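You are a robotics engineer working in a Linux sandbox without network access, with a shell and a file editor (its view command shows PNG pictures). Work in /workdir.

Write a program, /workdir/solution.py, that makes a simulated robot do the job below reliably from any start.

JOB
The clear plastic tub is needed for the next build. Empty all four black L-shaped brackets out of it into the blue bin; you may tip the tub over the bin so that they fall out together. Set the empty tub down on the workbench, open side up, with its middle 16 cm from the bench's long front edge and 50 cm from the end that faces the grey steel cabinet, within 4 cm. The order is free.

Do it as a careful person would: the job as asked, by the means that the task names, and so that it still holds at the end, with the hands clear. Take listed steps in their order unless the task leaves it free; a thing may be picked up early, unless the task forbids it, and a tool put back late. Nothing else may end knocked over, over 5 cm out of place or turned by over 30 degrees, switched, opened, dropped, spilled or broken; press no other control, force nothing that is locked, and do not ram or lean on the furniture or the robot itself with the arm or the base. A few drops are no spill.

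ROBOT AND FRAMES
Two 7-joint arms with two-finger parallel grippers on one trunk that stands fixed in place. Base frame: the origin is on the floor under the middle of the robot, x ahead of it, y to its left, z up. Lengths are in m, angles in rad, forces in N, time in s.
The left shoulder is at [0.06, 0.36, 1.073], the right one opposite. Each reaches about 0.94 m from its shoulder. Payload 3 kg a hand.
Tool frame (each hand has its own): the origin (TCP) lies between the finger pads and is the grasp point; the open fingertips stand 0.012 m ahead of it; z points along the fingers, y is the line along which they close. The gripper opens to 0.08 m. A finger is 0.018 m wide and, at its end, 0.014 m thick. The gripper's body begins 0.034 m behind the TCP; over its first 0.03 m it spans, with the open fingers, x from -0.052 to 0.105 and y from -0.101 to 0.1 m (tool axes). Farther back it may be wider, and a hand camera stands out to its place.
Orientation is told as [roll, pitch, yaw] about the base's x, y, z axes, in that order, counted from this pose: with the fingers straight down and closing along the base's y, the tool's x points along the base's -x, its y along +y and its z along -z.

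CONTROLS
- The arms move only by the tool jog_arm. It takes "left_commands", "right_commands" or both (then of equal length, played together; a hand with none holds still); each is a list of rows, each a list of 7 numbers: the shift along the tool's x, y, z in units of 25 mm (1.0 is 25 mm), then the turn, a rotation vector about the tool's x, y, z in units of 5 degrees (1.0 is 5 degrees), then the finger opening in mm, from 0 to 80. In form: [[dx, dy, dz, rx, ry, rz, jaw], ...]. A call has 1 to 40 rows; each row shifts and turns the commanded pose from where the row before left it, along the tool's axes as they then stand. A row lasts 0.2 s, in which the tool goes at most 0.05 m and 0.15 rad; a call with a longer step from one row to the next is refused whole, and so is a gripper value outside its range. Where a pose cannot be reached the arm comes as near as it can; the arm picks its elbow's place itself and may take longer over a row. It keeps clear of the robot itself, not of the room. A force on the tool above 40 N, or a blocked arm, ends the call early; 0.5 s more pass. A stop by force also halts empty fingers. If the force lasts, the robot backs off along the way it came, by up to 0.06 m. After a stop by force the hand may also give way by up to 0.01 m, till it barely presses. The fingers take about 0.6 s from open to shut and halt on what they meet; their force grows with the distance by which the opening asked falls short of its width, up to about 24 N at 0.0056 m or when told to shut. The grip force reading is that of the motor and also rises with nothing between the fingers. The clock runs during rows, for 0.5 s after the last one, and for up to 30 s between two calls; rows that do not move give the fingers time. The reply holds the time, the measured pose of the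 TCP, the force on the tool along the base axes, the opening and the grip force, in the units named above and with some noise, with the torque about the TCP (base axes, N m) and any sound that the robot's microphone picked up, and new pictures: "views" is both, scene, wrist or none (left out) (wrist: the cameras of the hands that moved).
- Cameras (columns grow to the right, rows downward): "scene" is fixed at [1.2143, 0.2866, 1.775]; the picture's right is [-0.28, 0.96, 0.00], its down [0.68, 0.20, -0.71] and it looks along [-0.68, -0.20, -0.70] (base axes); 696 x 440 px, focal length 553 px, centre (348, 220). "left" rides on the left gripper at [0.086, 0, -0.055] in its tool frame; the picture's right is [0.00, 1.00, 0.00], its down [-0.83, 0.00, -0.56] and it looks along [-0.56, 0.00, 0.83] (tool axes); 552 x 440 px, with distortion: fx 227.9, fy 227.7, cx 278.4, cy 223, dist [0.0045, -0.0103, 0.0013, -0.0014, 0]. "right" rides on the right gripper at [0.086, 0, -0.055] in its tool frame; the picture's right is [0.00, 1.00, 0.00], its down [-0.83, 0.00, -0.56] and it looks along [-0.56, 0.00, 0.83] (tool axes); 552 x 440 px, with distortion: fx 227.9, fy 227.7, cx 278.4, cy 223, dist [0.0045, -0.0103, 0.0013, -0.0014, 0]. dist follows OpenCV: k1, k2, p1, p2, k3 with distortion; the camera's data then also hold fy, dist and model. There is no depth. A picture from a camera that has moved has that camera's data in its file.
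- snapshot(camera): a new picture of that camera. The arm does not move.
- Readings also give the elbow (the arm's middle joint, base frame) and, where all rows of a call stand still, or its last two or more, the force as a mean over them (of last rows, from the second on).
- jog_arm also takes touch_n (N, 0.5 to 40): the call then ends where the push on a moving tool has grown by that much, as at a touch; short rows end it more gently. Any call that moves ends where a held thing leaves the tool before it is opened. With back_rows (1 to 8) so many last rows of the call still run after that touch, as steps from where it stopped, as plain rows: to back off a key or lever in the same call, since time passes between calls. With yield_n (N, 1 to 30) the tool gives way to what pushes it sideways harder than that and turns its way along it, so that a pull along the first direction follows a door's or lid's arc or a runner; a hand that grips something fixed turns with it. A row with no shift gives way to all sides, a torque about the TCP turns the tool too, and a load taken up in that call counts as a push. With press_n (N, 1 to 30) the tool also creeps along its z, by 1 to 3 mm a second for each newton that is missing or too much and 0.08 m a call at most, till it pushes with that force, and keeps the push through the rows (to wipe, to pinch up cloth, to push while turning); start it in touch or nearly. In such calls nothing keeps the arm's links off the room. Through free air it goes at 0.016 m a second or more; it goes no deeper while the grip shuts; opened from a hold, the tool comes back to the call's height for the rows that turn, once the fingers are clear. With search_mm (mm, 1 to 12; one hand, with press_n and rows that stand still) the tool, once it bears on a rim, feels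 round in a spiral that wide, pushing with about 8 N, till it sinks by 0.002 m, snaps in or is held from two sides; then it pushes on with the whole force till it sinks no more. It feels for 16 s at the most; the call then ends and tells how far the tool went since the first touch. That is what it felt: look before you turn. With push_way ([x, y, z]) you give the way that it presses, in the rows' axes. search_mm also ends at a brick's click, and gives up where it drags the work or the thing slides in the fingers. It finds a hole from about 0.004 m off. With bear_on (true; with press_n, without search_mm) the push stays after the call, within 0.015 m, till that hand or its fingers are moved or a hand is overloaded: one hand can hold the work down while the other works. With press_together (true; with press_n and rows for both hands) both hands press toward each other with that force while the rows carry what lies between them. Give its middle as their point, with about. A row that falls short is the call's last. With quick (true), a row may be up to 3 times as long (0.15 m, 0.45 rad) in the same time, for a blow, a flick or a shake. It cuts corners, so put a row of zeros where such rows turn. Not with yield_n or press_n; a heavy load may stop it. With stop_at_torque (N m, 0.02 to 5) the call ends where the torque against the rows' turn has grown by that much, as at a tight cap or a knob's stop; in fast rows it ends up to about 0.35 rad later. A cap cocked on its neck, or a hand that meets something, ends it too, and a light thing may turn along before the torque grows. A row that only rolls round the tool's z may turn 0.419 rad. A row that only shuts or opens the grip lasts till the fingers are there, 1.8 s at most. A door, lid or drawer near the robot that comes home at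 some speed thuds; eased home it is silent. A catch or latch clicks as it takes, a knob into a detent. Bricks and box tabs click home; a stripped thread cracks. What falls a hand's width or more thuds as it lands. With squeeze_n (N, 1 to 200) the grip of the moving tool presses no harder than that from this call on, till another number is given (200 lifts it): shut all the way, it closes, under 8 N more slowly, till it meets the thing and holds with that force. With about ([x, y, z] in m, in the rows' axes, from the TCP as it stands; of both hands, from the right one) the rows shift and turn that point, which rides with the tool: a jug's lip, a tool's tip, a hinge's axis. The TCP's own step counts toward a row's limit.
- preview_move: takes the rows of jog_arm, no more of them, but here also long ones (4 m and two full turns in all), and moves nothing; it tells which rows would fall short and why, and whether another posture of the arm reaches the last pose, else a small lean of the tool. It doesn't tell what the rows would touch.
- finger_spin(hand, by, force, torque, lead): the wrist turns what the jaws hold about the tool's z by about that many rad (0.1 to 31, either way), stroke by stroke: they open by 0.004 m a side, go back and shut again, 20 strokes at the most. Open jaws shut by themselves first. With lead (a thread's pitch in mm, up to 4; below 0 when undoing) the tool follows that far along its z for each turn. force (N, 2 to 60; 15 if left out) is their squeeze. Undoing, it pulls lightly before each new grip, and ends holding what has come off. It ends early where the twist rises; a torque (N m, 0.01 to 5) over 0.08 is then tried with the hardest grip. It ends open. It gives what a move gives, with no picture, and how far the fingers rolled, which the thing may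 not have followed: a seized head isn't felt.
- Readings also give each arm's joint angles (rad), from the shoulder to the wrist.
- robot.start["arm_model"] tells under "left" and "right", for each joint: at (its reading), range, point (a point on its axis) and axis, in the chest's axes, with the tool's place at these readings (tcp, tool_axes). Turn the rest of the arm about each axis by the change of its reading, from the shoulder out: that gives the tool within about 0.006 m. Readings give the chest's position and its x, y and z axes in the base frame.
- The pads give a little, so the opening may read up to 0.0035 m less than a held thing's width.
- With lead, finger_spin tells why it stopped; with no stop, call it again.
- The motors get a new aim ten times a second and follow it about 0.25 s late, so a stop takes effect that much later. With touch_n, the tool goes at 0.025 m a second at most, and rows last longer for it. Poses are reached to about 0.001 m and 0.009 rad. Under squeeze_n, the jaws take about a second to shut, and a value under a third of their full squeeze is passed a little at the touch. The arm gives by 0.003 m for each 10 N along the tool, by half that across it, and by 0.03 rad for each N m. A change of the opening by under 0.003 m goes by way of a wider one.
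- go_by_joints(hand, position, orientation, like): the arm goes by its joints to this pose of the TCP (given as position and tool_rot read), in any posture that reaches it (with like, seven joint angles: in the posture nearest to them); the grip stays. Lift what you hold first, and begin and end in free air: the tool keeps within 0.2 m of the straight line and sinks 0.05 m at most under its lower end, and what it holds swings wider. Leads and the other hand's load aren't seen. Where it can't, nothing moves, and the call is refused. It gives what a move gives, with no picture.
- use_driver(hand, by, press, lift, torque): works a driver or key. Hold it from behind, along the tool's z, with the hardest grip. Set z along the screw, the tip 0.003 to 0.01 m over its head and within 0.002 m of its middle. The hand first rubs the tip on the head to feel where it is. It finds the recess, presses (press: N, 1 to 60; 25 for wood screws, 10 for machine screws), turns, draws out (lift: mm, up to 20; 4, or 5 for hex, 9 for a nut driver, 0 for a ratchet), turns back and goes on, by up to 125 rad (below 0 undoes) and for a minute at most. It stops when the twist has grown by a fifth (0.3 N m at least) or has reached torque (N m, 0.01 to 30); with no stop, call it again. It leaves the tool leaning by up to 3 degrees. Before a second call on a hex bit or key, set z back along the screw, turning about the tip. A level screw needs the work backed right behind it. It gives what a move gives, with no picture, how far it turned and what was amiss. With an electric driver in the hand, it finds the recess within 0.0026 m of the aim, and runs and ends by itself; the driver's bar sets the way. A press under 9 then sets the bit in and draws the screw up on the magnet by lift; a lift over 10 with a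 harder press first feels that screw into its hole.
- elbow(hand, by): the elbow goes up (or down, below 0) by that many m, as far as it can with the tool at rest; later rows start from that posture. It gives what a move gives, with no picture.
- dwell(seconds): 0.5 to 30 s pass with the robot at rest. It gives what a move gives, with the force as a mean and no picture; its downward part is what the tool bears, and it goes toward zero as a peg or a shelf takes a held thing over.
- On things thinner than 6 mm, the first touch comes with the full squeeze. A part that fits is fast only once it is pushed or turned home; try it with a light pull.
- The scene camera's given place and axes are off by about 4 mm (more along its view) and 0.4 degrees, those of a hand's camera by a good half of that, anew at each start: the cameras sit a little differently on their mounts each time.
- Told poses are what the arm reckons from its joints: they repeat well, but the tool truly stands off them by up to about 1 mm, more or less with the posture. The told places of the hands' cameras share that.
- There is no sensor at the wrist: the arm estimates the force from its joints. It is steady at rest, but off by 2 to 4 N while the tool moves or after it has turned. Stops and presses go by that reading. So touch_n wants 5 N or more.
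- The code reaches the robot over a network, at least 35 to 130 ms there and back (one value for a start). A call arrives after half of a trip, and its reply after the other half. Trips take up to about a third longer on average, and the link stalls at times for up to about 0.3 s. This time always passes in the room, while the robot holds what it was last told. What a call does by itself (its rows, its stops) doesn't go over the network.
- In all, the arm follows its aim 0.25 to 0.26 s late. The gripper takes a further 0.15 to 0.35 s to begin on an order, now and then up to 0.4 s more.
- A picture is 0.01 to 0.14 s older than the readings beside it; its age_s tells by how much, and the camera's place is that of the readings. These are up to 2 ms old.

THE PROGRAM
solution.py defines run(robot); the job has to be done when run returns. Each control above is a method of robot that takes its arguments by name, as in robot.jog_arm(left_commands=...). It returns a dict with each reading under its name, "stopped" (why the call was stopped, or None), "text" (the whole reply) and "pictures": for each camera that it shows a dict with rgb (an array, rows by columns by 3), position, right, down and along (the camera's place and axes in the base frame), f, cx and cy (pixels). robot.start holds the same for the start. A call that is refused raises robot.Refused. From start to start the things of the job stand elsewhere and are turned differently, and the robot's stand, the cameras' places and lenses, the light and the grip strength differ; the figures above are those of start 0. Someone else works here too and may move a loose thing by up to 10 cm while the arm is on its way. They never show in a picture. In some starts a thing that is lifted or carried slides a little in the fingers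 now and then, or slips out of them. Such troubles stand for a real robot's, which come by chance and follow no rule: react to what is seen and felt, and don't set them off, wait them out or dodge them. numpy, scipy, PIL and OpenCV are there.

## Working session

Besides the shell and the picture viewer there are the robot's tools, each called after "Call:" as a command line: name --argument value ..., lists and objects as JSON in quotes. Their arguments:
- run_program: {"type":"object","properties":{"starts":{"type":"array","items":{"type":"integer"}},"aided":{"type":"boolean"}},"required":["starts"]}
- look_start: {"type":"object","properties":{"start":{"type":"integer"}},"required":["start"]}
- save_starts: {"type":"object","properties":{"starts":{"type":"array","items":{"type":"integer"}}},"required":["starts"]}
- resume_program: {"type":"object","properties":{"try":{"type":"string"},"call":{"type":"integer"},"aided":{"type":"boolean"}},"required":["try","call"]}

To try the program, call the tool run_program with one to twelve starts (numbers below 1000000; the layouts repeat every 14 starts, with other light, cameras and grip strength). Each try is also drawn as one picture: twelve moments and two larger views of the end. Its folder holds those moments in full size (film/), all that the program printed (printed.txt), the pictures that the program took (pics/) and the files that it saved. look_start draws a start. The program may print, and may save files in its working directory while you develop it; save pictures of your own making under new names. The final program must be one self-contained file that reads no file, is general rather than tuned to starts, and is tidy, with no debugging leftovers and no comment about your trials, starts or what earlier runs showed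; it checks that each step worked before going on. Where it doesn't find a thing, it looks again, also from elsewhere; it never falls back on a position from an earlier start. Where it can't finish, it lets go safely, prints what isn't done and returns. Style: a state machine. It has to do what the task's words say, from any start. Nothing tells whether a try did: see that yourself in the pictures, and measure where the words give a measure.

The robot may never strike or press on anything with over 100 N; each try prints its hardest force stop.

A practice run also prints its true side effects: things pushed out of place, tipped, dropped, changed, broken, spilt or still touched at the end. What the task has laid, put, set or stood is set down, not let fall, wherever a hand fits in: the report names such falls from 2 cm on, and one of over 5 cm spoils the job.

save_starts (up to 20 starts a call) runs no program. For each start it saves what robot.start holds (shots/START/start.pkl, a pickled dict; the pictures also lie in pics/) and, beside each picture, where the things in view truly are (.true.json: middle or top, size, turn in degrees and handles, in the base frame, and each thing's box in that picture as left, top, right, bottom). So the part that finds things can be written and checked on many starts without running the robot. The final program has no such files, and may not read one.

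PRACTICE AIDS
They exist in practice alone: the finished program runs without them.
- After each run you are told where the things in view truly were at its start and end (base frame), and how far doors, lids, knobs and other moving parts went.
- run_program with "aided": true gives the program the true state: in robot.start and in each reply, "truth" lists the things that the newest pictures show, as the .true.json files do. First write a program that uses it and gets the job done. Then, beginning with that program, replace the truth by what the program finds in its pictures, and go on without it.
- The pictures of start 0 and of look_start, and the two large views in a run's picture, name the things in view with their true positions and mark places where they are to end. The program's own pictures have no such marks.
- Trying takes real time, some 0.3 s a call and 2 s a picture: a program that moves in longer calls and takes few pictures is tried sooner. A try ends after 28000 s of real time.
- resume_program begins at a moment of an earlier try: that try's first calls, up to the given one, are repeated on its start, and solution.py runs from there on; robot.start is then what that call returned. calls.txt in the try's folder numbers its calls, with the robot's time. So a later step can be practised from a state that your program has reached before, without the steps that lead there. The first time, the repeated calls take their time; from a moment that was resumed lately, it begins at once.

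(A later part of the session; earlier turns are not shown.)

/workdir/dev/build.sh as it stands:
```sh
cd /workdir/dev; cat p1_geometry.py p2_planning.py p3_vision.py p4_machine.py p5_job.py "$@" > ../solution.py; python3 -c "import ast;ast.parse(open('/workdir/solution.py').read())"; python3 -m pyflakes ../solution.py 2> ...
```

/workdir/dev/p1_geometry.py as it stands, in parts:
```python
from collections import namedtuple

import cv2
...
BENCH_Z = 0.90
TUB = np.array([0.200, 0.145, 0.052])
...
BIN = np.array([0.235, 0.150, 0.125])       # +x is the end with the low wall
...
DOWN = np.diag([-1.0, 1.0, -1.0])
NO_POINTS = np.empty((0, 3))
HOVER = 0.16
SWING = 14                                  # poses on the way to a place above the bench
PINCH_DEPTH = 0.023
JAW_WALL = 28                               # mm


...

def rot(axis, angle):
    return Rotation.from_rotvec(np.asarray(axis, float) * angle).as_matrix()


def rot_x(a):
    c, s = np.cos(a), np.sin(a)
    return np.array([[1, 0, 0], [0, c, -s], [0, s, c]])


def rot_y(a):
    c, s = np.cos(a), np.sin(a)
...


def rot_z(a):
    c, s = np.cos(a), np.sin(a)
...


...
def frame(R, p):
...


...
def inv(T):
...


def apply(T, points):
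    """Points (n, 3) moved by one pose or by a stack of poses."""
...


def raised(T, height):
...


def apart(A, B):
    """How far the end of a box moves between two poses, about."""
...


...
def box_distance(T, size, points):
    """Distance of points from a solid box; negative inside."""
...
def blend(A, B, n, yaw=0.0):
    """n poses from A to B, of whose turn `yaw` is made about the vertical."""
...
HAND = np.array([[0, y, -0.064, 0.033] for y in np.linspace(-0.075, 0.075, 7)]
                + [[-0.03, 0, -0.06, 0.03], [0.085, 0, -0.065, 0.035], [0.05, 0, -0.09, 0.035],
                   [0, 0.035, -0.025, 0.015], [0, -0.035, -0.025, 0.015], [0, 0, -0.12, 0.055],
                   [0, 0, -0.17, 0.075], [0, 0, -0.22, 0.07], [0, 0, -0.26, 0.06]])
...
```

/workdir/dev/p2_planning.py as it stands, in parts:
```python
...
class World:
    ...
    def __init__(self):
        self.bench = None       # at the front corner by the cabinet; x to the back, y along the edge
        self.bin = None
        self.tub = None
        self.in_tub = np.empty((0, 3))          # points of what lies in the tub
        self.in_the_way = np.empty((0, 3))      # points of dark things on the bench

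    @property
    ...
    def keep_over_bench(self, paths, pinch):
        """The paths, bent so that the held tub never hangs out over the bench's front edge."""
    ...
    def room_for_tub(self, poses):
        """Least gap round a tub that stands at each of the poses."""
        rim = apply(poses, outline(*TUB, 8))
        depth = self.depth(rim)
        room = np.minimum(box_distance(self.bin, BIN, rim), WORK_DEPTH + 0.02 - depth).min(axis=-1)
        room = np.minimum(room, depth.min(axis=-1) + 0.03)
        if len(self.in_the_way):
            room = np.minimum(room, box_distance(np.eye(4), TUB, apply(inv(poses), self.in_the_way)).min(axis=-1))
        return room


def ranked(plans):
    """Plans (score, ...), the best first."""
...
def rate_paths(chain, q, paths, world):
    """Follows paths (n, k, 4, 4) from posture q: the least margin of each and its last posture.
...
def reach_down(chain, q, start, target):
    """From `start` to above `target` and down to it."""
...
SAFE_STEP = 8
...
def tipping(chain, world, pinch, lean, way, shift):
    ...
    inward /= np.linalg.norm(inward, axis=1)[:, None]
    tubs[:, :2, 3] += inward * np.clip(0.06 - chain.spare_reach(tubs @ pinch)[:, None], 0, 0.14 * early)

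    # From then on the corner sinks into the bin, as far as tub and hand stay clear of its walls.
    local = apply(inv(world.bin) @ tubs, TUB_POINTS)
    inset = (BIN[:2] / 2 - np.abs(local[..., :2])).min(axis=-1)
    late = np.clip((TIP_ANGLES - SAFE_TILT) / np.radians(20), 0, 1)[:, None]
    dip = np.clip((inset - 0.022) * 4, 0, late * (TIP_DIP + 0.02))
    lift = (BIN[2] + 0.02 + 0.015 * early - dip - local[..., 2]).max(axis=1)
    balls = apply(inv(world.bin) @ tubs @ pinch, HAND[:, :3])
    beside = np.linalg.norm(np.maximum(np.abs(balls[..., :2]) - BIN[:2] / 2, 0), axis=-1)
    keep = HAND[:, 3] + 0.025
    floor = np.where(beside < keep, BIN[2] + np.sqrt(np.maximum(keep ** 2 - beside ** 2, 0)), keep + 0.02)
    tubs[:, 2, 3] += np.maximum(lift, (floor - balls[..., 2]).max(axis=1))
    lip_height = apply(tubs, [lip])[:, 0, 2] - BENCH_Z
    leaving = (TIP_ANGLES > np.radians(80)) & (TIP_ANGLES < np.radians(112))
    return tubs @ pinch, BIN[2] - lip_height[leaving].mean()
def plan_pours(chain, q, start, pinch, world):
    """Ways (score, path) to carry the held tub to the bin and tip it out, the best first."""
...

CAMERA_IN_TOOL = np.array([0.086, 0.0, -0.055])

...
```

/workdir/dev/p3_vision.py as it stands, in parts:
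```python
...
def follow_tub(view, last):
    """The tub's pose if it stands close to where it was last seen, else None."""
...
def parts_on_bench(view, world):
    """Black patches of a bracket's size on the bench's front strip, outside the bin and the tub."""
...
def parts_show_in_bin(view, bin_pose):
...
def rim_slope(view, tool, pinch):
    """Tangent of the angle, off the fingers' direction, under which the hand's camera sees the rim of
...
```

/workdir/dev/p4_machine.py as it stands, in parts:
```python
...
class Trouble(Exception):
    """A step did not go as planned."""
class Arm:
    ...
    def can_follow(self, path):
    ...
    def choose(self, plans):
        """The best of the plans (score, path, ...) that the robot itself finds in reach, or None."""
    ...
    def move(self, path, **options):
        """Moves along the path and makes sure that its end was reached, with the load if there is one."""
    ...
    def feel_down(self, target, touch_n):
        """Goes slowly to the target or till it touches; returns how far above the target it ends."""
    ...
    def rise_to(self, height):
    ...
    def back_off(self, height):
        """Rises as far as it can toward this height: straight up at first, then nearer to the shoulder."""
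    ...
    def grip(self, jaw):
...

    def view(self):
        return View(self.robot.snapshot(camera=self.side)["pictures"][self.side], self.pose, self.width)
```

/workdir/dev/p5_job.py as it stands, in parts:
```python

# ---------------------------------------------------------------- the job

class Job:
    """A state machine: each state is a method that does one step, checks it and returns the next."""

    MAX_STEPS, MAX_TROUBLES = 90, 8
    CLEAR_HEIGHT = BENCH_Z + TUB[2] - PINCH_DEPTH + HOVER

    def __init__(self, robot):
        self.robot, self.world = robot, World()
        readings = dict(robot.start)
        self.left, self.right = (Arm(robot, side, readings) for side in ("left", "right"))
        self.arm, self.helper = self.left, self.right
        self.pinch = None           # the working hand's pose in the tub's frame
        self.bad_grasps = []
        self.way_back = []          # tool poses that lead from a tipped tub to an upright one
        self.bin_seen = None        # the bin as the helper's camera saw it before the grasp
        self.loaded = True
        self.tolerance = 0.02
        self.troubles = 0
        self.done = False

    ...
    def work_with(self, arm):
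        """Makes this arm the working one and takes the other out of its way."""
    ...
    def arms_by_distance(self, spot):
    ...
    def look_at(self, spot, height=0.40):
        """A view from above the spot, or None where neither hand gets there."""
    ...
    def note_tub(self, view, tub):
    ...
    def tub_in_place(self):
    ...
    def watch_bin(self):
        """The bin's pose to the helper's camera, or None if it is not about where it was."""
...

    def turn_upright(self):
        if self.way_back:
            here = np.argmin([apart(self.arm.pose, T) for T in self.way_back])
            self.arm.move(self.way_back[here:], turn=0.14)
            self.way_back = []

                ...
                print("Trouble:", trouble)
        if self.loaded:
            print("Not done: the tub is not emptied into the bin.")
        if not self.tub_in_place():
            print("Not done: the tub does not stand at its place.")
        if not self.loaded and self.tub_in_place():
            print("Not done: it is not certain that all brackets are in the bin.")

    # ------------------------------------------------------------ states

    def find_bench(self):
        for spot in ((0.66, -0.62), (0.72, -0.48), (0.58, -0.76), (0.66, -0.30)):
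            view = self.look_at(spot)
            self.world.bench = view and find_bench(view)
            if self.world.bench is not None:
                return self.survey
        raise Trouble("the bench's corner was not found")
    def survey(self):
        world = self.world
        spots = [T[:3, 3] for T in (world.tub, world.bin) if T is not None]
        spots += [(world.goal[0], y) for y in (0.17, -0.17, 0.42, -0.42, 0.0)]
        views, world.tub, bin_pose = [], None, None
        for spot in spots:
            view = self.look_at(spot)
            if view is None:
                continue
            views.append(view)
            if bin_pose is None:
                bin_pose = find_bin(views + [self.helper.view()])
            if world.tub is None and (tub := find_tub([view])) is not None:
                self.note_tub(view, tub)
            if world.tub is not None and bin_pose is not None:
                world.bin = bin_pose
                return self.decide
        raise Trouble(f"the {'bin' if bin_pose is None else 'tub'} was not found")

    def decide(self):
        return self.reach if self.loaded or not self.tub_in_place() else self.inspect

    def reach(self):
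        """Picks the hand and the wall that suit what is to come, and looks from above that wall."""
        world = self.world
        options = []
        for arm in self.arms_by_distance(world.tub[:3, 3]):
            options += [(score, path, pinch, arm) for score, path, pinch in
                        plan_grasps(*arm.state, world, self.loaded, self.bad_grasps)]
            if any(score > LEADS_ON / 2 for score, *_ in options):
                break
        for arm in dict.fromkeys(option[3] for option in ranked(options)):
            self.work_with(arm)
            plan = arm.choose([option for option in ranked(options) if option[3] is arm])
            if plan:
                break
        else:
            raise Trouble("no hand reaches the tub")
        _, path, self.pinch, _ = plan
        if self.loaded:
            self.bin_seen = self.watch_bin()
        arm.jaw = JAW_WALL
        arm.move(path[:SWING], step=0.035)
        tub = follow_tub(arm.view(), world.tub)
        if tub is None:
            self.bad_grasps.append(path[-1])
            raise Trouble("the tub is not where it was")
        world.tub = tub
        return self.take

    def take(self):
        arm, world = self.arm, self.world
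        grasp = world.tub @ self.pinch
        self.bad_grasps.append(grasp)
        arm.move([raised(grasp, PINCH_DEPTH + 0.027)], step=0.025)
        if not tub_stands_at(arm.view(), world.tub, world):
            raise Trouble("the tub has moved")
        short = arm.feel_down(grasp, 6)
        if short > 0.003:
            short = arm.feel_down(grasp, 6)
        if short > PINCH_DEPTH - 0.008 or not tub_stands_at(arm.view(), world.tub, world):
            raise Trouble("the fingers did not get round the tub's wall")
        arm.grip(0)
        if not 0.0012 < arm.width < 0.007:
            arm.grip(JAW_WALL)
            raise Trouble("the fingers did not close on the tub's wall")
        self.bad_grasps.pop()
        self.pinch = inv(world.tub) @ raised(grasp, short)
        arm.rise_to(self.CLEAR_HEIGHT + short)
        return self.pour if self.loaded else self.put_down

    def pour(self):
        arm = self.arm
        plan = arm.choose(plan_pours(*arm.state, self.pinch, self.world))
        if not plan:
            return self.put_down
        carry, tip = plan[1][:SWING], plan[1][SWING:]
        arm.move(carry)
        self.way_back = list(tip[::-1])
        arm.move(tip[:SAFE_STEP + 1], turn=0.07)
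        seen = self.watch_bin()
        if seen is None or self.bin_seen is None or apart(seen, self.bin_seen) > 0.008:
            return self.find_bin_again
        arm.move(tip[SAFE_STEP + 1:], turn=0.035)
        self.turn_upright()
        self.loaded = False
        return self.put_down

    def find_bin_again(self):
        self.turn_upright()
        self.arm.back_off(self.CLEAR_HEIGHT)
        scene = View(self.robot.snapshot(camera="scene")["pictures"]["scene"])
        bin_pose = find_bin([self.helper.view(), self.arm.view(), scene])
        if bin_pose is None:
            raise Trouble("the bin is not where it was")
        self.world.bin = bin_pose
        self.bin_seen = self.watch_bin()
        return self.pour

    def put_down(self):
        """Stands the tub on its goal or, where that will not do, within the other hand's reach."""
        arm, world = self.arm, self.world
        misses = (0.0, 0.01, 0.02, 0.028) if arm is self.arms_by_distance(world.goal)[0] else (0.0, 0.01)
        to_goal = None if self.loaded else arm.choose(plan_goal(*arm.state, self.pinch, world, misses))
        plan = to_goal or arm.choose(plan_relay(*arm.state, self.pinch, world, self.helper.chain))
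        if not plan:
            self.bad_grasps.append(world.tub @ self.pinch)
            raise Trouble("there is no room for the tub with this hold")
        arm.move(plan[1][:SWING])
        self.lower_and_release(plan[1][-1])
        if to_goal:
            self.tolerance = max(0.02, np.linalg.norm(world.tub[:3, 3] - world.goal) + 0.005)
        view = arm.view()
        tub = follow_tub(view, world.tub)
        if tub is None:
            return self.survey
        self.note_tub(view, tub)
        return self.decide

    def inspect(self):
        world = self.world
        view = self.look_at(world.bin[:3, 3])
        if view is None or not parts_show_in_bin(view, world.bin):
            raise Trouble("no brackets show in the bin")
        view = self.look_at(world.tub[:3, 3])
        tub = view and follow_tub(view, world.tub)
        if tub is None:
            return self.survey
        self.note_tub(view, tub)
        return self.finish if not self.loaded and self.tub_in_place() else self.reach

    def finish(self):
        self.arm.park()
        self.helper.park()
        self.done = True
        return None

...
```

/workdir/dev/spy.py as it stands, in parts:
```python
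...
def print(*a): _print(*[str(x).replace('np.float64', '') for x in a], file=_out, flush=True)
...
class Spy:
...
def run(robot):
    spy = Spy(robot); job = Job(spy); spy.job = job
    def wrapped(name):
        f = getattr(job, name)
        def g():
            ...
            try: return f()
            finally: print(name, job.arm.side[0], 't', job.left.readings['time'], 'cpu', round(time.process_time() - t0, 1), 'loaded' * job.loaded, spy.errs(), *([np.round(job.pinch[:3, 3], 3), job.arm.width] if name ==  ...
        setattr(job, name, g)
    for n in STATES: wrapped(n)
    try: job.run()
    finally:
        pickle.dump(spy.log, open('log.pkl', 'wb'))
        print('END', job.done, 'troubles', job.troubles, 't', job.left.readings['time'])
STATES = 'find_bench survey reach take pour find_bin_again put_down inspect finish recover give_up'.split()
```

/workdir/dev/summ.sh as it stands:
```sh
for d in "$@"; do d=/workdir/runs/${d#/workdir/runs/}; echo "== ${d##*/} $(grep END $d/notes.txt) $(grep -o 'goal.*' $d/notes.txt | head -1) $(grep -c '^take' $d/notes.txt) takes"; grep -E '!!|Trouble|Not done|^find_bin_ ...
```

```bash
cd /workdir/dev; mkdir -p bak; cp p?_*.py bak/; python3 - <<'E'
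import re
def sub(f, a, b, n=1):
    s=open(f).read(); assert s.count(a)>=1, (f,a); assert n==0 or s.count(a)==n,(f,a,s.count(a)); open(f,'w').write(s.replace(a,b))

# ---- p1
sub('p1_geometry.py','from collections import namedtuple\n','''"""Empties the brackets from the clear tub into the blue bin and stands the tub at its place.

One hand pinches a wall of the tub and tips it over the bin, a corner first. Where that hand does not
reach the tub's place, it stands the tub down for the other one. The bench's corner, the bin and the
tub are found with the hands' cameras. The state machine is the class Job, at the end of the file.
"""
from collections import namedtuple
''')
sub('p1_geometry.py','HOVER = 0.16\n','HOVER = BIN[2] + 0.06                       # clears the bin even with a tub that sags in the fingers\n')
sub('p1_geometry.py','PINCH_DEPTH = 0.023\nJAW_WALL = 28                               # mm\n',
'''PINCH_DEPTH = 0.023                         # of the TCP under the tub's rim
JAW_WALL, JAW_BRACKET = 28, 62              # mm
''')
sub('p1_geometry.py','''def rot(axis, angle):
    return Rotation.from_rotvec(np.asarray(axis, float) * angle).as_matrix()


def rot_x(a):
    c, s = np.cos(a), np.sin(a)
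    return np.array([[1, 0, 0], [0, c, -s], [0, s, c]])


''','')

# ---- p2
sub('p2_planning.py','''        self.in_tub = np.empty((0, 3))          # points of what lies in the tub
        self.in_the_way = np.empty((0, 3))      # points of dark things on the bench
''','''        self.in_tub = NO_POINTS     # points of what lies in the tub
        self.strays = []            # the points of each bracket that lies on the bench
''')
sub('p2_planning.py','''        self.bench = None       # at''','''        self.bench = None           # at''')
sub('p2_planning.py','''        if len(self.in_the_way):
            room = np.minimum(room, box_distance(np.eye(4), TUB, apply(inv(poses), self.in_the_way)).min(axis=-1))
''','''        for stray in self.strays:
            room = np.minimum(room, box_distance(np.eye(4), TUB, apply(inv(poses), stray[::8])).min(axis=-1))
''')
sub('p2_planning.py','0.02 + 0.015 * early - dip','0.02 + 0.04 * early - dip')
sub('p2_planning.py','''CAMERA_IN_TOOL = ''','''def plan_fetches(chain, q, start, world, stray):
    """Ways (score, path) down to a bracket on the bench and, after SWING + 4 poses, on into the bin's mouth."""
    middle, sides, angle = cv2.minAreaRect(stray[:, :2].astype(np.float32))
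    balls = np.vstack([HAND, [[0, y, 0, 0.011] for y in (-0.038, 0.038)]])
    options = []
    for quarter in range(4):
        for lean in np.radians([0, -25, 25, -45, 45]):
            R = rot_z(np.radians(angle) + quarter * np.pi / 2) @ rot_y(lean) @ DOWN
            pinch = frame(R, [*middle, BENCH_Z + 0.017])
            above, over_bin = raised(pinch, HOVER), frame(R, world.bin[:3, 3] + [0, 0, 0.017 + HOVER])
            path = np.concatenate([reach_down(chain, q, start, pinch), blend(pinch, above, 4),
                                   blend(above, over_bin, 5), [raised(over_bin, BIN[2] + 0.01 - HOVER)]])
            gap = min((box_distance(box, size, apply(path[:SWING + 4], balls[:, :3])) - balls[:, 3]).min()
                      for box, size in ((world.tub, TUB), (world.bin, BIN)))
            options.append((gap, sides[1 - quarter % 2], abs(lean), path))
    margins, _ = rate_paths(chain, q, np.array([option[-1] for option in options]), world)
    return ranked((m + min(gap / 0.02, 1) - 40 * span - lean, path)
                  for m, (gap, span, lean, path) in zip(margins, options) if m > 0 and gap > 0.003 and span < 0.055)


CAMERA_IN_TOOL = ''')

# ---- p4
sub('p4_machine.py','''    def view(self):''','''    def release(self):
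        self.grip(min(80, JAW_WALL + 1000 * self.width * (self.width > 0.007)))

    def view(self):''')

# ---- p5
f='p5_job.py'
sub(f,'''    MAX_STEPS, MAX_TROUBLES = 90, 8
    CLEAR_HEIGHT = BENCH_Z + TUB[2] - PINCH_DEPTH + HOVER
''','''    MAX_STEPS, MAX_TROUBLES = 120, 10
    CLEAR_HEIGHT = BENCH_Z + TUB[2] - PINCH_DEPTH + HOVER
    MAX_SLIDE = 0.012
''')
sub(f,'''        self.bad_grasps = []
''','''        self.hold = None            # how things were as the fingers closed
        self.bad_grasps = []
        self.tip = []               # tool poses that tip the tub out
''')
sub(f,'''        self.loaded = True
''','''        self.loaded = True
        self.inspected = False
''')
sub(f,'''# ---------------------------------------------------------------- the job

''','''# ---------------------------------------------------------------- the job

Hold = namedtuple("Hold", "pose width rim_slope")


''')
s=open(f).read()
a=s.index('    def turn_upright(self):'); b=s.index('    # ------------------------------------------------------------ states')
s=s[:a]+'''    def held_by_rim(self):
        """The pads sink deeper into the rim alone than into the wall, so the opening reads less."""
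        return self.arm.width < self.hold.width - 0.00015

    def slide(self):
        """How far the tub has slid along the fingers since they closed."""
        if self.held_by_rim():
            return PINCH_DEPTH
        slope = rim_slope(self.arm.view(), self.arm.pose, self.pinch)
        if slope is None or self.hold.rim_slope is None:
            return 0.0
        return max(0.0, (CAMERA_IN_TOOL[2] + PINCH_DEPTH) * (1 - self.hold.rim_slope / slope))

    def turn_upright(self):
        """Takes the tipped tub back, higher than it came where the arm can."""
        arm = self.arm
        if self.way_back:
            back = self.way_back[np.argmin([apart(arm.pose, T) for T in self.way_back]):]
            higher = [raised(T, 0.035 * min(1, (len(back) - 1 - k) / SAFE_STEP)) for k, T in enumerate(back)]
            arm.move(higher if arm.can_follow(higher) else back, turn=0.14)
            self.way_back = []

    def lower_and_release(self, target):
        """Stands the held thing on the bench by feel, lets go and rises. It may have slid down in the fingers."""
        arm = self.arm
        arm.move([raised(target, 0.06)], step=0.025)
        for touch_n in (5, 7, 8):
            above = arm.feel_down(raised(target, -0.008), touch_n) - 0.008
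            if above < 0.004 or not arm.holds:
                break
        if not arm.holds or above > 0.04:
            raise Trouble("the load did not come to stand on the bench")
        arm.release()
        arm.rise_to(self.CLEAR_HEIGHT)

    def leave_safely(self):
        """Gets the working hand empty and clear of the bench; a held thing goes back where it was taken."""
        arm = self.arm
        if arm.holds:
            self.turn_upright()
            arm.rise_to(self.CLEAR_HEIGHT)
            path = reach_down(*arm.state, self.hold.pose)
            arm.move(self.world.keep_over_bench(path[:SWING], self.pinch))
            self.lower_and_release(path[-1])
        else:
            self.way_back = []
            if arm.jaw == 0:
                self.world.tub = arm.pose @ inv(self.pinch)
                arm.release()
            arm.back_off(self.CLEAR_HEIGHT + 0.02)

    def give_up(self):
        for step in (self.leave_safely, self.arm.park, self.helper.park):
            try:
                step()
            except (Trouble, self.robot.Refused) as trouble:
                print("Trouble:", trouble)
        if self.loaded:
            print("Not done: the tub is not emptied into the bin.")
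        elif self.world.strays or not self.inspected:
            print("Not done: not all brackets were seen to be in the bin.")
        if not self.tub_in_place():
            print("Not done: the tub does not stand at its place.")

'''+s[b:]
open(f,'w').write(s)
sub(f,'''        views, world.tub, bin_pose = [], None, None
''','''        views, world.tub, bin_pose, self.inspected = [], None, None, False
''')
sub(f,'''                world.bin = bin_pose
                return self.decide
''','''                world.bin = bin_pose
                world.strays = [stray for view in views for stray in parts_on_bench(view, world)]
                return self.decide
''')
sub(f,'''        return self.reach if self.loaded or not self.tub_in_place() else self.inspect
''','''        if self.world.strays and not self.loaded:
            return self.fetch
        if self.loaded or not self.tub_in_place():
            return self.reach
        return self.finish if self.inspected else self.inspect
''')
s=open(f).read()
a=s.index('        self.bad_grasps.pop()'); b=s.index('    def find_bin_again')
s=s[:a]+'''        self.bad_grasps.pop()
        self.pinch = inv(world.tub) @ raised(grasp, short)
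        self.hold = Hold(arm.pose, arm.width, rim_slope(arm.view(), arm.pose, self.pinch))
        self.inspected = False
        arm.rise_to(self.CLEAR_HEIGHT + short)
        return self.carry if self.loaded else self.put_down

    def carry(self):
        """Brings the tub to the bin; plans anew if it slides in the fingers on the way."""
        arm = self.arm
        slide = self.slide()
        if slide > self.MAX_SLIDE:
            raise Trouble("the tub has slid too far to be tipped")
        plan = arm.choose(plan_pours(*arm.state, self.pinch @ frame(np.eye(3), [0, 0, -slide]), self.world))
        if not plan:
            return self.put_down
        arm.move(plan[1][:SWING])
        self.tip = plan[1][SWING:]
        return self.pour if self.slide() < slide + 0.004 else self.carry

    def pour(self):
        """Tips the tub as far as nothing leaves it, makes sure of the hold and the bin, and tips it out."""
        arm, world = self.arm, self.world
        self.way_back = list(self.tip[::-1])
        arm.move(self.tip[:SAFE_STEP + 1], turn=0.07)
        if self.held_by_rim():
            raise Trouble("the tub has slid too far to be tipped")
        seen = self.watch_bin()
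        if seen is None or self.bin_seen is None or apart(seen, self.bin_seen) > 0.008:
            return self.find_bin_again
        arm.move(self.tip[SAFE_STEP + 1:], turn=0.035)
        self.turn_upright()
        self.loaded = False
        world.strays += parts_on_bench(self.helper.view(), world)
        return self.put_down

'''+s[b:]
s=s.replace('''        self.bin_seen = self.watch_bin()
        return self.pour
''','''        self.bin_seen = self.watch_bin()
        return self.carry
''')
s=s.replace('''            self.bad_grasps.append(world.tub @ self.pinch)
''','''            self.bad_grasps.append(self.hold.pose)
''')
s=s.replace('''        self.lower_and_release(plan[1][-1])
''','''        self.lower_and_release(plan[1][-1])
        world.tub = plan[1][-1] @ inv(self.pinch)
''')
a=s.index('    def inspect(self):'); b=s.index('    def finish(self):')
s=s[:a]+'''    def fetch(self):
        """Picks up a bracket that has fallen on the bench and drops it into the bin."""
        world = self.world
        spot = world.strays.pop().mean(axis=0)
        view = self.look_at(spot, 0.30)
        near = [s for s in parts_on_bench(view, world) if np.linalg.norm(s.mean(axis=0) - spot) < 0.04] if view else []
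        if not near:
            return self.decide
        stray = max(near, key=len)
        world.strays.insert(0, stray)
        for arm in self.arms_by_distance(spot):
            self.work_with(arm)
            plan = arm.choose(plan_fetches(*arm.state, world, stray))
            if plan:
                break
        else:
            if not self.tub_in_place():
                return self.reach
            raise Trouble("no hand gets at a bracket on the bench")
        down, to_bin = np.split(plan[1], [SWING + 4])
        arm.jaw = JAW_BRACKET
        arm.move([*down[:SWING], raised(down[-1], 0.06)])
        if arm.feel_down(down[-1], 7) > 0.012:
            raise Trouble("the fingers did not get round the bracket")
        arm.grip(0)
        self.hold = Hold(arm.pose, arm.width, None)
        if not arm.holds:
            raise Trouble("the fingers missed the bracket")
        arm.move(to_bin, step=0.025)
        arm.release()
        arm.rise_to(self.CLEAR_HEIGHT)
        return self.survey

    def inspect(self):
        """Looks into the bin, at the bench round it and at the tub."""
        world = self.world
        over_bin = self.look_at(world.bin[:3, 3])
        if over_bin is None or not parts_show_in_bin(over_bin, world.bin):
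            raise Trouble("no brackets show in the bin")
        view = self.look_at(world.tub[:3, 3])
        tub = view and follow_tub(view, world.tub)
        if tub is None:
            return self.survey
        self.note_tub(view, tub)
        world.strays = [stray for v in (over_bin, view, self.helper.view()) for stray in parts_on_bench(v, world)]
        self.inspected = True
        return self.decide

'''+s[b:]
open(f,'w').write(s)
s=open('spy.py').read()
s=s.replace("take pour find_bin_again","take carry pour fetch find_bin_again").replace("    for n in STATES: wrapped(n)\n","""    for n in STATES: wrapped(n)
    f0 = job.slide
    def sl():
        v = f0(); print('  slide', round(v * 1000, 1), job.hold.rim_slope); return v
    job.slide = sl
""").replace("'loaded' * job.loaded,","'loaded' * job.loaded, 'STRAY' * len(job.world.strays),")
open('spy.py','w').write(s)
E
sed -i "s/'!!|Trouble|Not done|^find_bin_again'/'!!|Trouble|Not done|^find_bin_again|^fetch|slide ([3-9]|[0-9][0-9])|None'/" summ.sh
grep -n 'rot_x\|rot(' p?_*.py; sh build.sh spy.py
```

```text
1293 ../solution.py
```

Call:
run_program --starts '[32,24,29,36,37,38,39,40,41,42,43,44]' --aided true

```text
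start 32: the program ran to its end; ended at 120 s after 65 calls; force stops 0; side effects: none; picture: runs/013_start32/film.png
truly, at the start (base frame, m): short camera bracket middle [0.681, 0.244, 0.917], turned 99.0 degrees; parts bin middle [0.728, 0.074, 0.962], turned 90.0 degrees; long camera bracket middle [0.669, 0.323, 0.917], turned 99.0 degrees; tiny camera bracket middle [0.617, 0.315, 0.917], turned 99.0 degrees; medium camera bracket middle [0.629, 0.236, 0.917], turned 99.0 degrees; clear parts tub middle [0.65, 0.28, 0.926], turned 99.0 degrees; workbench front strip top [0.69, 0.07, 0.9], turned -90.0 degrees
truly, at the end (base frame, m): short camera bracket middle [0.798, 0.076, 0.917], turned -179.0 degrees; parts bin middle [0.728, 0.074, 0.962], turned 90.0 degrees; long camera bracket middle [0.707, 0.092, 0.912], turned -93.0 degrees; tiny camera bracket middle [0.822, 0.118, 0.913], turned -100.0 degrees; medium camera bracket middle [0.812, 0.033, 0.917], turned -73.0 degrees; clear parts tub middle [0.715, -0.271, 0.926], turned -180.0 degrees; workbench front strip top [0.69, 0.07, 0.9], turned -90.0 degrees
truly, parts that move: bench scale tare button slides from 0 (shut) to 2 (open) mm: -0 at the start, -0 to -0 on the way, -0 at the end; shrink sleeve slides from -12 (shut) to 76 (open) mm: -0 at the start, -0 to -0 on the way, -0 at the end; outer jig screw turns from 0 (shut) to 612 (open) degrees: 0 at the start, 0 to 0 on the way, 0 at the end

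start 24: the program ran to its end; ended at 817 s after 517 calls; force stops 0; side effects: none; picture: runs/013_start24/film.png
truly, at the start (base frame, m): short camera bracket middle [0.624, 0.292, 0.917], turned 38.0 degrees; parts bin middle [0.649, 0.014, 0.962], turned -78.0 degrees; long camera bracket middle [0.687, 0.341, 0.917], turned 38.0 degrees; tiny camera bracket middle [0.655, 0.382, 0.917], turned 38.0 degrees; medium camera bracket middle [0.592, 0.333, 0.917], turned 38.0 degrees; clear parts tub middle [0.64, 0.336, 0.926], turned 38.0 degrees; workbench front strip top [0.69, 0.07, 0.9], turned -90.0 degrees
truly, at the end (base frame, m): short camera bracket middle [0.571, -0.014, 0.913], turned 91.0 degrees; parts bin middle [0.649, 0.014, 0.962], turned -78.0 degrees; tiny camera bracket middle [0.663, 0.025, 0.917], turned 150.0 degrees; medium camera bracket middle [0.702, 0.072, 0.916], turned 10.0 degrees; clear parts tub middle [0.674, 0.222, 0.926], turned 15.0 degrees; workbench front strip top [0.69, 0.07, 0.9], turned -90.0 degrees
truly, parts that move: bench scale tare button slides from 0 (shut) to 2 (open) mm: -0 at the start, -0 to -0 on the way, -0 at the end; near jig screw turns from 0 (shut) to 612 (open) degrees: 0 at the start, 0 to 0 on the way, 0 at the end

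start 29: the program ran to its end; ended at 147 s after 86 calls; force stops 0; side effects: none; picture: runs/013_start29/film.png
truly, at the start (base frame, m): short camera bracket middle [0.733, 0.275, 0.917], turned 19.0 degrees; parts bin middle [0.829, -0.018, 0.962], turned 2.0 degrees; long camera bracket middle [0.809, 0.301, 0.917], turned 19.0 degrees; tiny camera bracket middle [0.792, 0.35, 0.917], turned 19.0 degrees; medium camera bracket middle [0.717, 0.325, 0.917], turned 19.0 degrees; clear parts tub middle [0.763, 0.312, 0.926], turned 19.0 degrees; workbench front strip top [0.74, 0.07, 0.9], turned -90.0 degrees
truly, at the end (base frame, m): short camera bracket middle [0.82, -0.093, 0.919], turned 171.0 degrees; parts bin middle [0.829, -0.018, 0.962], turned 2.0 degrees; long camera bracket middle [0.818, -0.04, 0.919], turned 48.0 degrees; tiny camera bracket middle [0.845, -0.063, 0.913], turned 116.0 degrees; medium camera bracket middle [0.78, -0.021, 0.917], turned -102.0 degrees; clear parts tub middle [0.755, -0.27, 0.926], turned 0.0 degrees; workbench front strip top [0.74, 0.07, 0.9], turned -90.0 degrees
truly, parts that move: bench scale tare button slides from 0 (shut) to 2 (open) mm: -0 at the start, -0 to -0 on the way, -0 at the end; shrink sleeve slides from -12 (shut) to 76 (open) mm: -0 at the start, -0 to -0 on the way, -0 at the end

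start 36: the program ran to its end; ended at 118 s after 63 calls; force stops 0; side effects: none; picture: runs/013_start36/film.png
truly, at the start (base frame, m): short camera bracket middle [0.719, 0.304, 0.917], turned -148.0 degrees; parts bin middle [0.696, -0.007, 0.962], turned 119.0 degrees; long camera bracket middle [0.651, 0.262, 0.917], turned -148.0 degrees; tiny camera bracket middle [0.678, 0.218, 0.917], turned -148.0 degrees; medium camera bracket middle [0.746, 0.26, 0.917], turned -148.0 degrees; clear parts tub middle [0.698, 0.262, 0.926], turned -148.0 degrees; workbench front strip top [0.69, 0.07, 0.9], turned -90.0 degrees
truly, at the end (base frame, m): short camera bracket middle [0.701, 0.019, 0.921], turned 10.0 degrees; parts bin middle [0.696, -0.007, 0.962], turned 119.0 degrees; long camera bracket middle [0.755, 0.036, 0.917], turned -90.0 degrees; tiny camera bracket middle [0.667, 0.024, 0.917], turned 79.0 degrees; medium camera bracket middle [0.733, 0.021, 0.92], turned -101.0 degrees; clear parts tub middle [0.712, -0.272, 0.926], turned -75.0 degrees; workbench front strip top [0.69, 0.07, 0.9], turned -90.0 degrees
truly, parts that move: bench scale tare button slides from 0 (shut) to 2 (open) mm: -0 at the start, -0 to -0 on the way, -0 at the end; shrink sleeve slides from -12 (shut) to 76 (open) mm: -0 at the start, -0 to -0 on the way, -0 at the end; hot air switch turns from 0 (shut) to 24 (open) degrees: -0 at the start, -0 to -0 on the way, -0 at the end

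start 37: the program ran to its end; ended at 116 s after 64 calls; force stops 0; side effects: none; picture: runs/013_start37/film.png
truly, at the start (base frame, m): short camera bracket middle [0.825, 0.246, 0.917], turned 86.0 degrees; parts bin middle [0.824, -0.029, 0.962], turned -7.0 degrees; long camera bracket middle [0.831, 0.326, 0.917], turned 86.0 degrees; tiny camera bracket middle [0.779, 0.33, 0.917], turned 86.0 degrees; medium camera bracket middle [0.773, 0.25, 0.917], turned 86.0 degrees; clear parts tub middle [0.803, 0.288, 0.926], turned 86.0 degrees; workbench front strip top [0.74, 0.07, 0.9], turned -90.0 degrees
truly, at the end (base frame, m): short camera bracket middle [0.785, 0.067, 0.921], turned 157.0 degrees; parts bin middle [0.824, -0.029, 0.962], turned -7.0 degrees; long camera bracket middle [0.789, 0.006, 0.919], turned 119.0 degrees; tiny camera bracket middle [0.834, 0.02, 0.915], turned 153.0 degrees; medium camera bracket middle [0.796, 0.057, 0.917], turned 39.0 degrees; clear parts tub middle [0.762, -0.271, 0.926], turned 0.0 degrees; workbench front strip top [0.74, 0.07, 0.9], turned -90.0 degrees
truly, parts that move: bench scale tare button slides from 0 (shut) to 2 (open) mm: -0 at the start, -0 to -0 on the way, -0 at the end; near jig screw turns from 0 (shut) to 612 (open) degrees: 0 at the start, 0 to 0 on the way, 0 at the end; shrink sleeve slides from -12 (shut) to 76 (open) mm: -0 at the start, -0 to -0 on the way, -0 at the end; outer jig screw turns from 0 (shut) to 612 (open) degrees: 0 at the start, 0 to 0 on the way, 0 at the end

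start 38: the program ran to its end; ended at 125 s after 65 calls; force stops 0; side effects: none; picture: runs/013_start38/film.png
truly, at the start (base frame, m): short camera bracket middle [0.624, 0.292, 0.917], turned 38.0 degrees; parts bin middle [0.649, 0.014, 0.962], turned -78.0 degrees; long camera bracket middle [0.687, 0.341, 0.917], turned 38.0 degrees; tiny camera bracket middle [0.655, 0.382, 0.917], turned 38.0 degrees; medium camera bracket middle [0.592, 0.333, 0.917], turned 38.0 degrees; clear parts tub middle [0.64, 0.336, 0.926], turned 38.0 degrees; workbench front strip top [0.69, 0.07, 0.9], turned -90.0 degrees
truly, at the end (base frame, m): short camera bracket middle [0.563, 0.008, 0.913], turned -20.0 degrees; parts bin middle [0.649, 0.014, 0.962], turned -78.0 degrees; long camera bracket middle [0.72, -0.009, 0.917], turned 92.0 degrees; medium camera bracket middle [0.566, 0.043, 0.917], turned 176.0 degrees; clear parts tub middle [0.711, -0.266, 0.926], turned 105.0 degrees; workbench front strip top [0.69, 0.07, 0.9], turned -90.0 degrees
truly, parts that move: bench scale tare button slides from 0 (shut) to 2 (open) mm: -0 at the start, -0 to -0 on the way, -0 at the end; shrink sleeve slides from -12 (shut) to 76 (open) mm: -0 at the start, -0 to -0 on the way, -0 at the end; hot air switch turns from 0 (shut) to 24 (open) degrees: -0 at the start, -0 to -0 on the way, -0 at the end; outer jig screw turns from 0 (shut) to 612 (open) degrees: 0 at the start, 0 to 0 on the way, 0 at the end

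start 39: the program ran to its end; ended at 128 s after 73 calls; force stops 0; side effects: none; picture: runs/013_start39/film.png
truly, at the start (base frame, m): short camera bracket middle [0.619, 0.169, 0.917], turned 15.0 degrees; parts bin middle [0.658, -0.03, 0.962], turned 111.0 degrees; long camera bracket middle [0.696, 0.189, 0.917], turned 15.0 degrees; tiny camera bracket middle [0.683, 0.239, 0.917], turned 15.0 degrees; medium camera bracket middle [0.605, 0.219, 0.917], turned 15.0 degrees; clear parts tub middle [0.651, 0.203, 0.926], turned 15.0 degrees; workbench front strip top [0.64, 0.07, 0.9], turned -90.0 degrees
truly, at the end (base frame, m): short camera bracket middle [0.713, 0.027, 0.919], turned 36.0 degrees; parts bin middle [0.658, -0.03, 0.962], turned 111.0 degrees; long camera bracket middle [0.705, -0.043, 0.912], turned -69.0 degrees; tiny camera bracket middle [0.653, 0.017, 0.916], turned -56.0 degrees; medium camera bracket middle [0.661, 0.0, 0.916], turned 19.0 degrees; clear parts tub middle [0.658, -0.27, 0.926], turned 150.0 degrees; workbench front strip top [0.64, 0.07, 0.9], turned -90.0 degrees
truly, parts that move: bench scale tare button slides from 0 (shut) to 2 (open) mm: -0 at the start, -0 to -0 on the way, -0 at the end; near jig screw turns from 0 (shut) to 612 (open) degrees: 0 at the start, 0 to 0 on the way, 0 at the end; shrink sleeve slides from -12 (shut) to 76 (open) mm: -0 at the start, -0 to -0 on the way, -0 at the end

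start 40: the program ran to its end; ended at 167 s after 94 calls; force stops 0; side effects: none; picture: runs/013_start40/film.png
truly, at the start (base frame, m): short camera bracket middle [0.723, 0.231, 0.917], turned 36.0 degrees; parts bin middle [0.791, -0.03, 0.962], turned -93.0 degrees; long camera bracket middle [0.787, 0.279, 0.917], turned 36.0 degrees; tiny camera bracket middle [0.756, 0.32, 0.917], turned 36.0 degrees; medium camera bracket middle [0.692, 0.273, 0.917], turned 36.0 degrees; clear parts tub middle [0.74, 0.275, 0.926], turned 36.0 degrees; workbench front strip top [0.74, 0.07, 0.9], turned -90.0 degrees
truly, at the end (base frame, m): short camera bracket middle [0.876, -0.078, 0.919], turned -42.0 degrees; parts bin middle [0.791, -0.03, 0.962], turned -93.0 degrees; long camera bracket middle [0.834, -0.018, 0.917], turned 19.0 degrees; tiny camera bracket middle [0.836, 0.02, 0.916], turned 43.0 degrees; medium camera bracket middle [0.881, -0.028, 0.917], turned 70.0 degrees; clear parts tub middle [0.753, -0.271, 0.926], turned 0.0 degrees; workbench front strip top [0.74, 0.07, 0.9], turned -90.0 degrees
truly, parts that move: bench scale tare button slides from 0 (shut) to 2 (open) mm: -0 at the start, -0 to -0 on the way, -0 at the end; near jig screw turns from 0 (shut) to 612 (open) degrees: 0 at the start, 0 to 0 on the way, 0 at the end; outer jig screw turns from 0 (shut) to 612 (open) degrees: 0 at the start, 0 to 0 on the way, 0 at the end; shrink sleeve slides from -12 (shut) to 76 (open) mm: -0 at the start, -0 to -0 on the way, -0 at the end

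start 41: the program ran to its end; ended at 122 s after 63 calls; force stops 0; side effects: none; picture: runs/013_start41/film.png
truly, at the start (base frame, m): short camera bracket middle [0.664, 0.327, 0.917], turned -163.0 degrees; parts bin middle [0.718, 0.005, 0.962], turned 167.0 degrees; long camera bracket middle [0.588, 0.304, 0.917], turned -163.0 degrees; tiny camera bracket middle [0.603, 0.254, 0.917], turned -163.0 degrees; medium camera bracket middle [0.679, 0.278, 0.917], turned -163.0 degrees; clear parts tub middle [0.633, 0.292, 0.926], turned -163.0 degrees; workbench front strip top [0.69, 0.07, 0.9], turned -90.0 degrees
truly, at the end (base frame, m): short camera bracket middle [0.714, -0.053, 0.913], turned -41.0 degrees; parts bin middle [0.718, 0.005, 0.962], turned 167.0 degrees; long camera bracket middle [0.732, 0.043, 0.917], turned -17.0 degrees; tiny camera bracket middle [0.696, -0.002, 0.919], turned 113.0 degrees; medium camera bracket middle [0.695, 0.086, 0.919], turned -108.0 degrees; clear parts tub middle [0.705, -0.272, 0.926], turned -105.0 degrees; workbench front strip top [0.69, 0.07, 0.9], turned -90.0 degrees
truly, parts that move: bench scale tare button slides from 0 (shut) to 2 (open) mm: -0 at the start, -0 to -0 on the way, -0 at the end; hot air switch turns from 0 (shut) to 24 (open) degrees: -0 at the start, -0 to -0 on the way, -0 at the end; shrink sleeve slides from -12 (shut) to 76 (open) mm: -0 at the start, -0 to -0 on the way, -0 at the end

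start 42: the program ran to its end; ended at 325 s after 210 calls; force stops 0; side effects: none; picture: runs/013_start42/film.png
truly, at the start (base frame, m): short camera bracket middle [0.692, 0.337, 0.917], turned -140.0 degrees; parts bin middle [0.713, 0.057, 0.962], turned 78.0 degrees; long camera bracket middle [0.631, 0.285, 0.917], turned -140.0 degrees; tiny camera bracket middle [0.665, 0.245, 0.917], turned -140.0 degrees; medium camera bracket middle [0.726, 0.297, 0.917], turned -140.0 degrees; clear parts tub middle [0.678, 0.292, 0.926], turned -140.0 degrees; workbench front strip top [0.69, 0.07, 0.9], turned -90.0 degrees
truly, at the end (base frame, m): short camera bracket middle [0.795, 0.045, 0.917], turned -127.0 degrees; parts bin middle [0.713, 0.057, 0.962], turned 78.0 degrees; long camera bracket middle [0.651, 0.047, 0.917], turned -111.0 degrees; tiny camera bracket middle [0.706, 0.065, 0.916], turned 94.0 degrees; medium camera bracket middle [0.778, 0.038, 0.914], turned 130.0 degrees; clear parts tub middle [0.707, -0.273, 0.926], turned 180.0 degrees; workbench front strip top [0.69, 0.07, 0.9], turned -90.0 degrees
truly, parts that move: bench scale tare button slides from 0 (shut) to 2 (open) mm: -0 at the start, -0 to -0 on the way, -0 at the end; outer jig screw turns from 0 (shut) to 612 (open) degrees: 0 at the start, 0 to 0 on the way, 0 at the end; shrink sleeve slides from -12 (shut) to 76 (open) mm: -0 at the start, -0 to -0 on the way, -0 at the end; hot air switch turns from 0 (shut) to 24 (open) degrees: -0 at the start, -0 to -0 on the way, -0 at the end

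start 43: the program ran to its end; ended at 123 s after 63 calls; force stops 0; side effects: none; picture: runs/013_start43/film.png
truly, at the start (base frame, m): short camera bracket middle [0.733, 0.275, 0.917], turned 19.0 degrees; parts bin middle [0.829, -0.018, 0.962], turned 2.0 degrees; long camera bracket middle [0.809, 0.301, 0.917], turned 19.0 degrees; tiny camera bracket middle [0.792, 0.35, 0.917], turned 19.0 degrees; medium camera bracket middle [0.717, 0.325, 0.917], turned 19.0 degrees; clear parts tub middle [0.763, 0.312, 0.926], turned 19.0 degrees; workbench front strip top [0.74, 0.07, 0.9], turned -90.0 degrees
truly, at the end (base frame, m): short camera bracket middle [0.791, -0.067, 0.913], turned 140.0 degrees; parts bin middle [0.829, -0.018, 0.962], turned 2.0 degrees; long camera bracket middle [0.856, -0.066, 0.917], turned -157.0 degrees; tiny camera bracket middle [0.878, -0.024, 0.916], turned 155.0 degrees; medium camera bracket middle [0.782, 0.064, 0.917], turned 98.0 degrees; clear parts tub middle [0.757, -0.268, 0.926], turned 0.0 degrees; workbench front strip top [0.74, 0.07, 0.9], turned -90.0 degrees
truly, parts that move: bench scale tare button slides from 0 (shut) to 2 (open) mm: -0 at the start, -0 to -0 on the way, -0 at the end; shrink sleeve slides from -12 (shut) to 76 (open) mm: -0 at the start, -0 to -0 on the way, -0 at the end

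start 44: the program ran to its end; ended at 128 s after 64 calls; force stops 0; side effects: none; picture: runs/013_start44/film.png
truly, at the start (base frame, m): short camera bracket middle [0.669, 0.294, 0.917], turned -82.0 degrees; parts bin middle [0.686, -0.05, 0.962], turned -96.0 degrees; long camera bracket middle [0.681, 0.215, 0.917], turned -82.0 degrees; tiny camera bracket middle [0.733, 0.222, 0.917], turned -82.0 degrees; medium camera bracket middle [0.721, 0.301, 0.917], turned -82.0 degrees; clear parts tub middle [0.7, 0.258, 0.926], turned -82.0 degrees; workbench front strip top [0.64, 0.07, 0.9], turned -90.0 degrees
truly, at the end (base frame, m): short camera bracket middle [0.596, -0.058, 0.917], turned 3.0 degrees; parts bin middle [0.686, -0.05, 0.962], turned -96.0 degrees; long camera bracket middle [0.645, -0.041, 0.917], turned -147.0 degrees; medium camera bracket middle [0.617, 0.001, 0.917], turned 10.0 degrees; clear parts tub middle [0.655, -0.273, 0.926], turned 135.0 degrees; workbench front strip top [0.64, 0.07, 0.9], turned -90.0 degrees
truly, parts that move: bench scale tare button slides from 0 (shut) to 2 (open) mm: -0 at the start, -0 to -0 on the way, -0 at the end; near jig screw turns from 0 (shut) to 612 (open) degrees: 0 at the start, 0 to 0 on the way, 0 at the end; shrink sleeve slides from -12 (shut) to 76 (open) mm: -0 at the start, -0 to -0 on the way, -0 at the end
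```

```bash
cd /workdir/dev; sh summ.sh /workdir/runs/013_* | cut -c1-170 | awk '{c[$0]++; if(c[$0]<=2)print}' | head -90; echo; head -50 ../runs/013_start24/notes.txt | cut -c1-170
```

```text
== 013_start24 END False troubles 0 t 816.6 goal [-4.  4.] 29 takes
Not done: not all brackets were seen to be in the bin.
Not done: the tub does not stand at its place.
== 013_start29 END True troubles 1 t 147.1 goal [-4.  1.] 3 takes
  !! STOP put_down stopped in row 4 (right hand): the held thing left the tool [] t 99.2 w 0.0 [0.6602, -0.2693, 1.0677]
Trouble: the right hand lost its hold
== 013_start32 END True troubles 0 t 120.0 goal [6. 0.] 2 takes
== 013_start36 END True troubles 0 t 117.7 goal [ 1. -2.] 2 takes
== 013_start37 END True troubles 0 t 115.8 goal [ 1. -0.] 2 takes
== 013_start38 END True troubles 0 t 124.6 goal [-2.  4.] 2 takes
== 013_start39 END True troubles 1 t 127.6 goal [-1.  2.] 3 takes
Trouble: the tub has moved
== 013_start40 END True troubles 2 t 167.0 goal [-2. -0.] 4 takes
Trouble: the tub has moved
Trouble: the right hand lost its hold
== 013_start41 END True troubles 0 t 122.0 goal [-2. -3.] 2 takes
== 013_start42 END True troubles 7 t 325.3 goal [-1. -3.] 9 takes
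Trouble: the tub has slid too far to be tipped
Trouble: the tub has slid too far to be tipped
Trouble: the fingers did not get round the tub's wall
== 013_start43 END True troubles 0 t 122.5 goal [-3.  3.] 2 takes
== 013_start44 END True troubles 0 t 128.1 goal [0. 2.] 2 takes

find_bench r t 9.4 cpu 0.2 loaded  goal [-4.  4.]
survey l t 22.4 cpu 1.2 loaded  tub [ 2. -0.] -0 bin [ 1. -2.] -0
reach l t 28.5 cpu 1.1 loaded  tub [4. 2.] -1 bin [ 1. -2.] -0
  held take 35.5 0.0027 0.929 off(tool,mm) [ 0. -1.  1.] tilt 0 exp 1
take l t 37.9 cpu 0.1 loaded  bin [ 1. -2.] -0 [-0.096  0.     0.029] 0.0027
  held carry 37.9 0.0027 1.114 off(tool,mm) [ 0. -1.  2.] tilt 2 exp 0
  slide 0.0 0.4760000000000003
  held carry 41.7 0.0027 1.114 off(tool,mm) [-0. -1.  2.] tilt 1 exp 0
  slide 0.3 0.4760000000000003
carry l t 41.7 cpu 0.2 loaded  bin [ 1. -2.] -0
  held pour 46.0 0.0027 1.22 off(tool,mm) [ 0. -1.  1.] tilt 63 exp 62
  held pour 57.7 0.0027 1.116 off(tool,mm) [ 0. -1.  1.] tilt 1 exp 0
pour l t 57.7 cpu 0.3   bin [ 1. -2.] -0
put_down l t 71.4 cpu 0.3   tub [ 4. -1.] -0 bin [ 1. -2.] -0
reach l t 75.2 cpu 0.2   tub [ 4. -0.] -0 bin [ 1. -2.] -0
  held take 82.1 0.0027 0.929 off(tool,mm) [ 0. -1.  1.] tilt 0 exp 0
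take l t 84.4 cpu 0.1   bin [ 1. -2.] -0 [-0.096  0.     0.028] 0.0027
put_down l t 97.7 cpu 0.3   tub [ 4. -0.] -0 bin [ 1. -2.] -0
reach l t 101.5 cpu 0.2   tub [ 4. -0.] 0 bin [ 1. -2.] -0
  held take 108.6 0.0027 0.929 off(tool,mm) [-0. -1.  0.] tilt 0 exp 0
take l t 111.0 cpu 0.1   bin [ 1. -2.] -0 [-0.096 -0.     0.028] 0.0027
put_down l t 126.5 cpu 0.4   tub [ 4. -0.] -0 bin [ 1. -2.] -0
reach l t 130.4 cpu 0.3   tub [ 4. -1.] -0 bin [ 1. -2.] -0
  held take 137.4 0.0027 0.93 off(tool,mm) [ 1. -1.  1.] tilt 0 exp 0
take l t 139.8 cpu 0.1   bin [ 1. -2.] -0 [-0.096  0.     0.029] 0.0027
put_down l t 153.2 cpu 0.4   tub [4. 0.] 0 bin [ 1. -2.] -0
reach l t 157.1 cpu 0.2   tub [4. 0.] 0 bin [ 1. -2.] -0
  held take 163.9 0.0027 0.93 off(tool,mm) [ 1. -1.  1.] tilt 0 exp 1
take l t 166.3 cpu 0.1   bin [ 1. -2.] -0 [-0.096  0.     0.029] 0.0027
put_down l t 179.4 cpu 0.3   tub [ 4. -0.] -0 bin [ 1. -2.] -0
reach l t 183.3 cpu 0.2   tub [ 3. -0.] -0 bin [ 1. -2.] -0
  held take 190.2 0.0027 0.929 off(tool,mm) [ 1. -1.  2.] tilt 0 exp 0
take l t 192.5 cpu 0.1   bin [ 1. -2.] -0 [-0.096 -0.     0.028] 0.0027
put_down l t 205.7 cpu 0.4   tub [ 3. -0.] -0 bin [ 1. -2.] -0
reach l t 209.6 cpu 0.2   tub [ 4. -0.] -0 bin [ 1. -2.] -0
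  held take 216.4 0.0027 0.928 off(tool,mm) [ 0. -1.  1.] tilt 0 exp 0
take l t 218.8 cpu 0.1   bin [ 1. -2.] -0 [-0.096  0.     0.027] 0.0027
put_down l t 232.2 cpu 0.3   tub [4. 0.] -0 bin [ 1. -2.] -0
reach l t 236.1 cpu 0.2   tub [4. 0.] -0 bin [ 1. -2.] -0
  held take 242.9 0.0027 0.93 off(tool,mm) [ 1. -1.  0.] tilt 0 exp 0
take l t 245.3 cpu 0.1   bin [ 1. -2.] -0 [-0.096  0.     0.03 ] 0.0027
put_down l t 258.6 cpu 0.3   tub [ 3. -0.] -0 bin [ 1. -2.] -0
reach l t 262.4 cpu 0.2   tub [ 3. -0.] -0 bin [ 1. -2.] -0
  held take 269.3 0.0027 0.93 off(tool,mm) [ 2. -0.  0.] tilt 0 exp 0
take l t 271.6 cpu 0.1   bin [ 1. -2.] -0 [-0.096  0.     0.029] 0.0027
put_down l t 285.1 cpu 0.3   tub [3. 0.] -0 bin [ 1. -2.] -0
reach l t 288.9 cpu 0.2   tub [3. 0.] -0 bin [ 1. -2.] -0
  held take 295.8 0.0027 0.929 off(tool,mm) [ 1. -1.  1.] tilt 0 exp 0
take l t 298.1 cpu 0.1   bin [ 1. -2.] -0 [-0.096  0.     0.028] 0.0027
put_down l t 311.4 cpu 0.3   tub [4. 0.] -0 bin [ 1. -2.] -0
```

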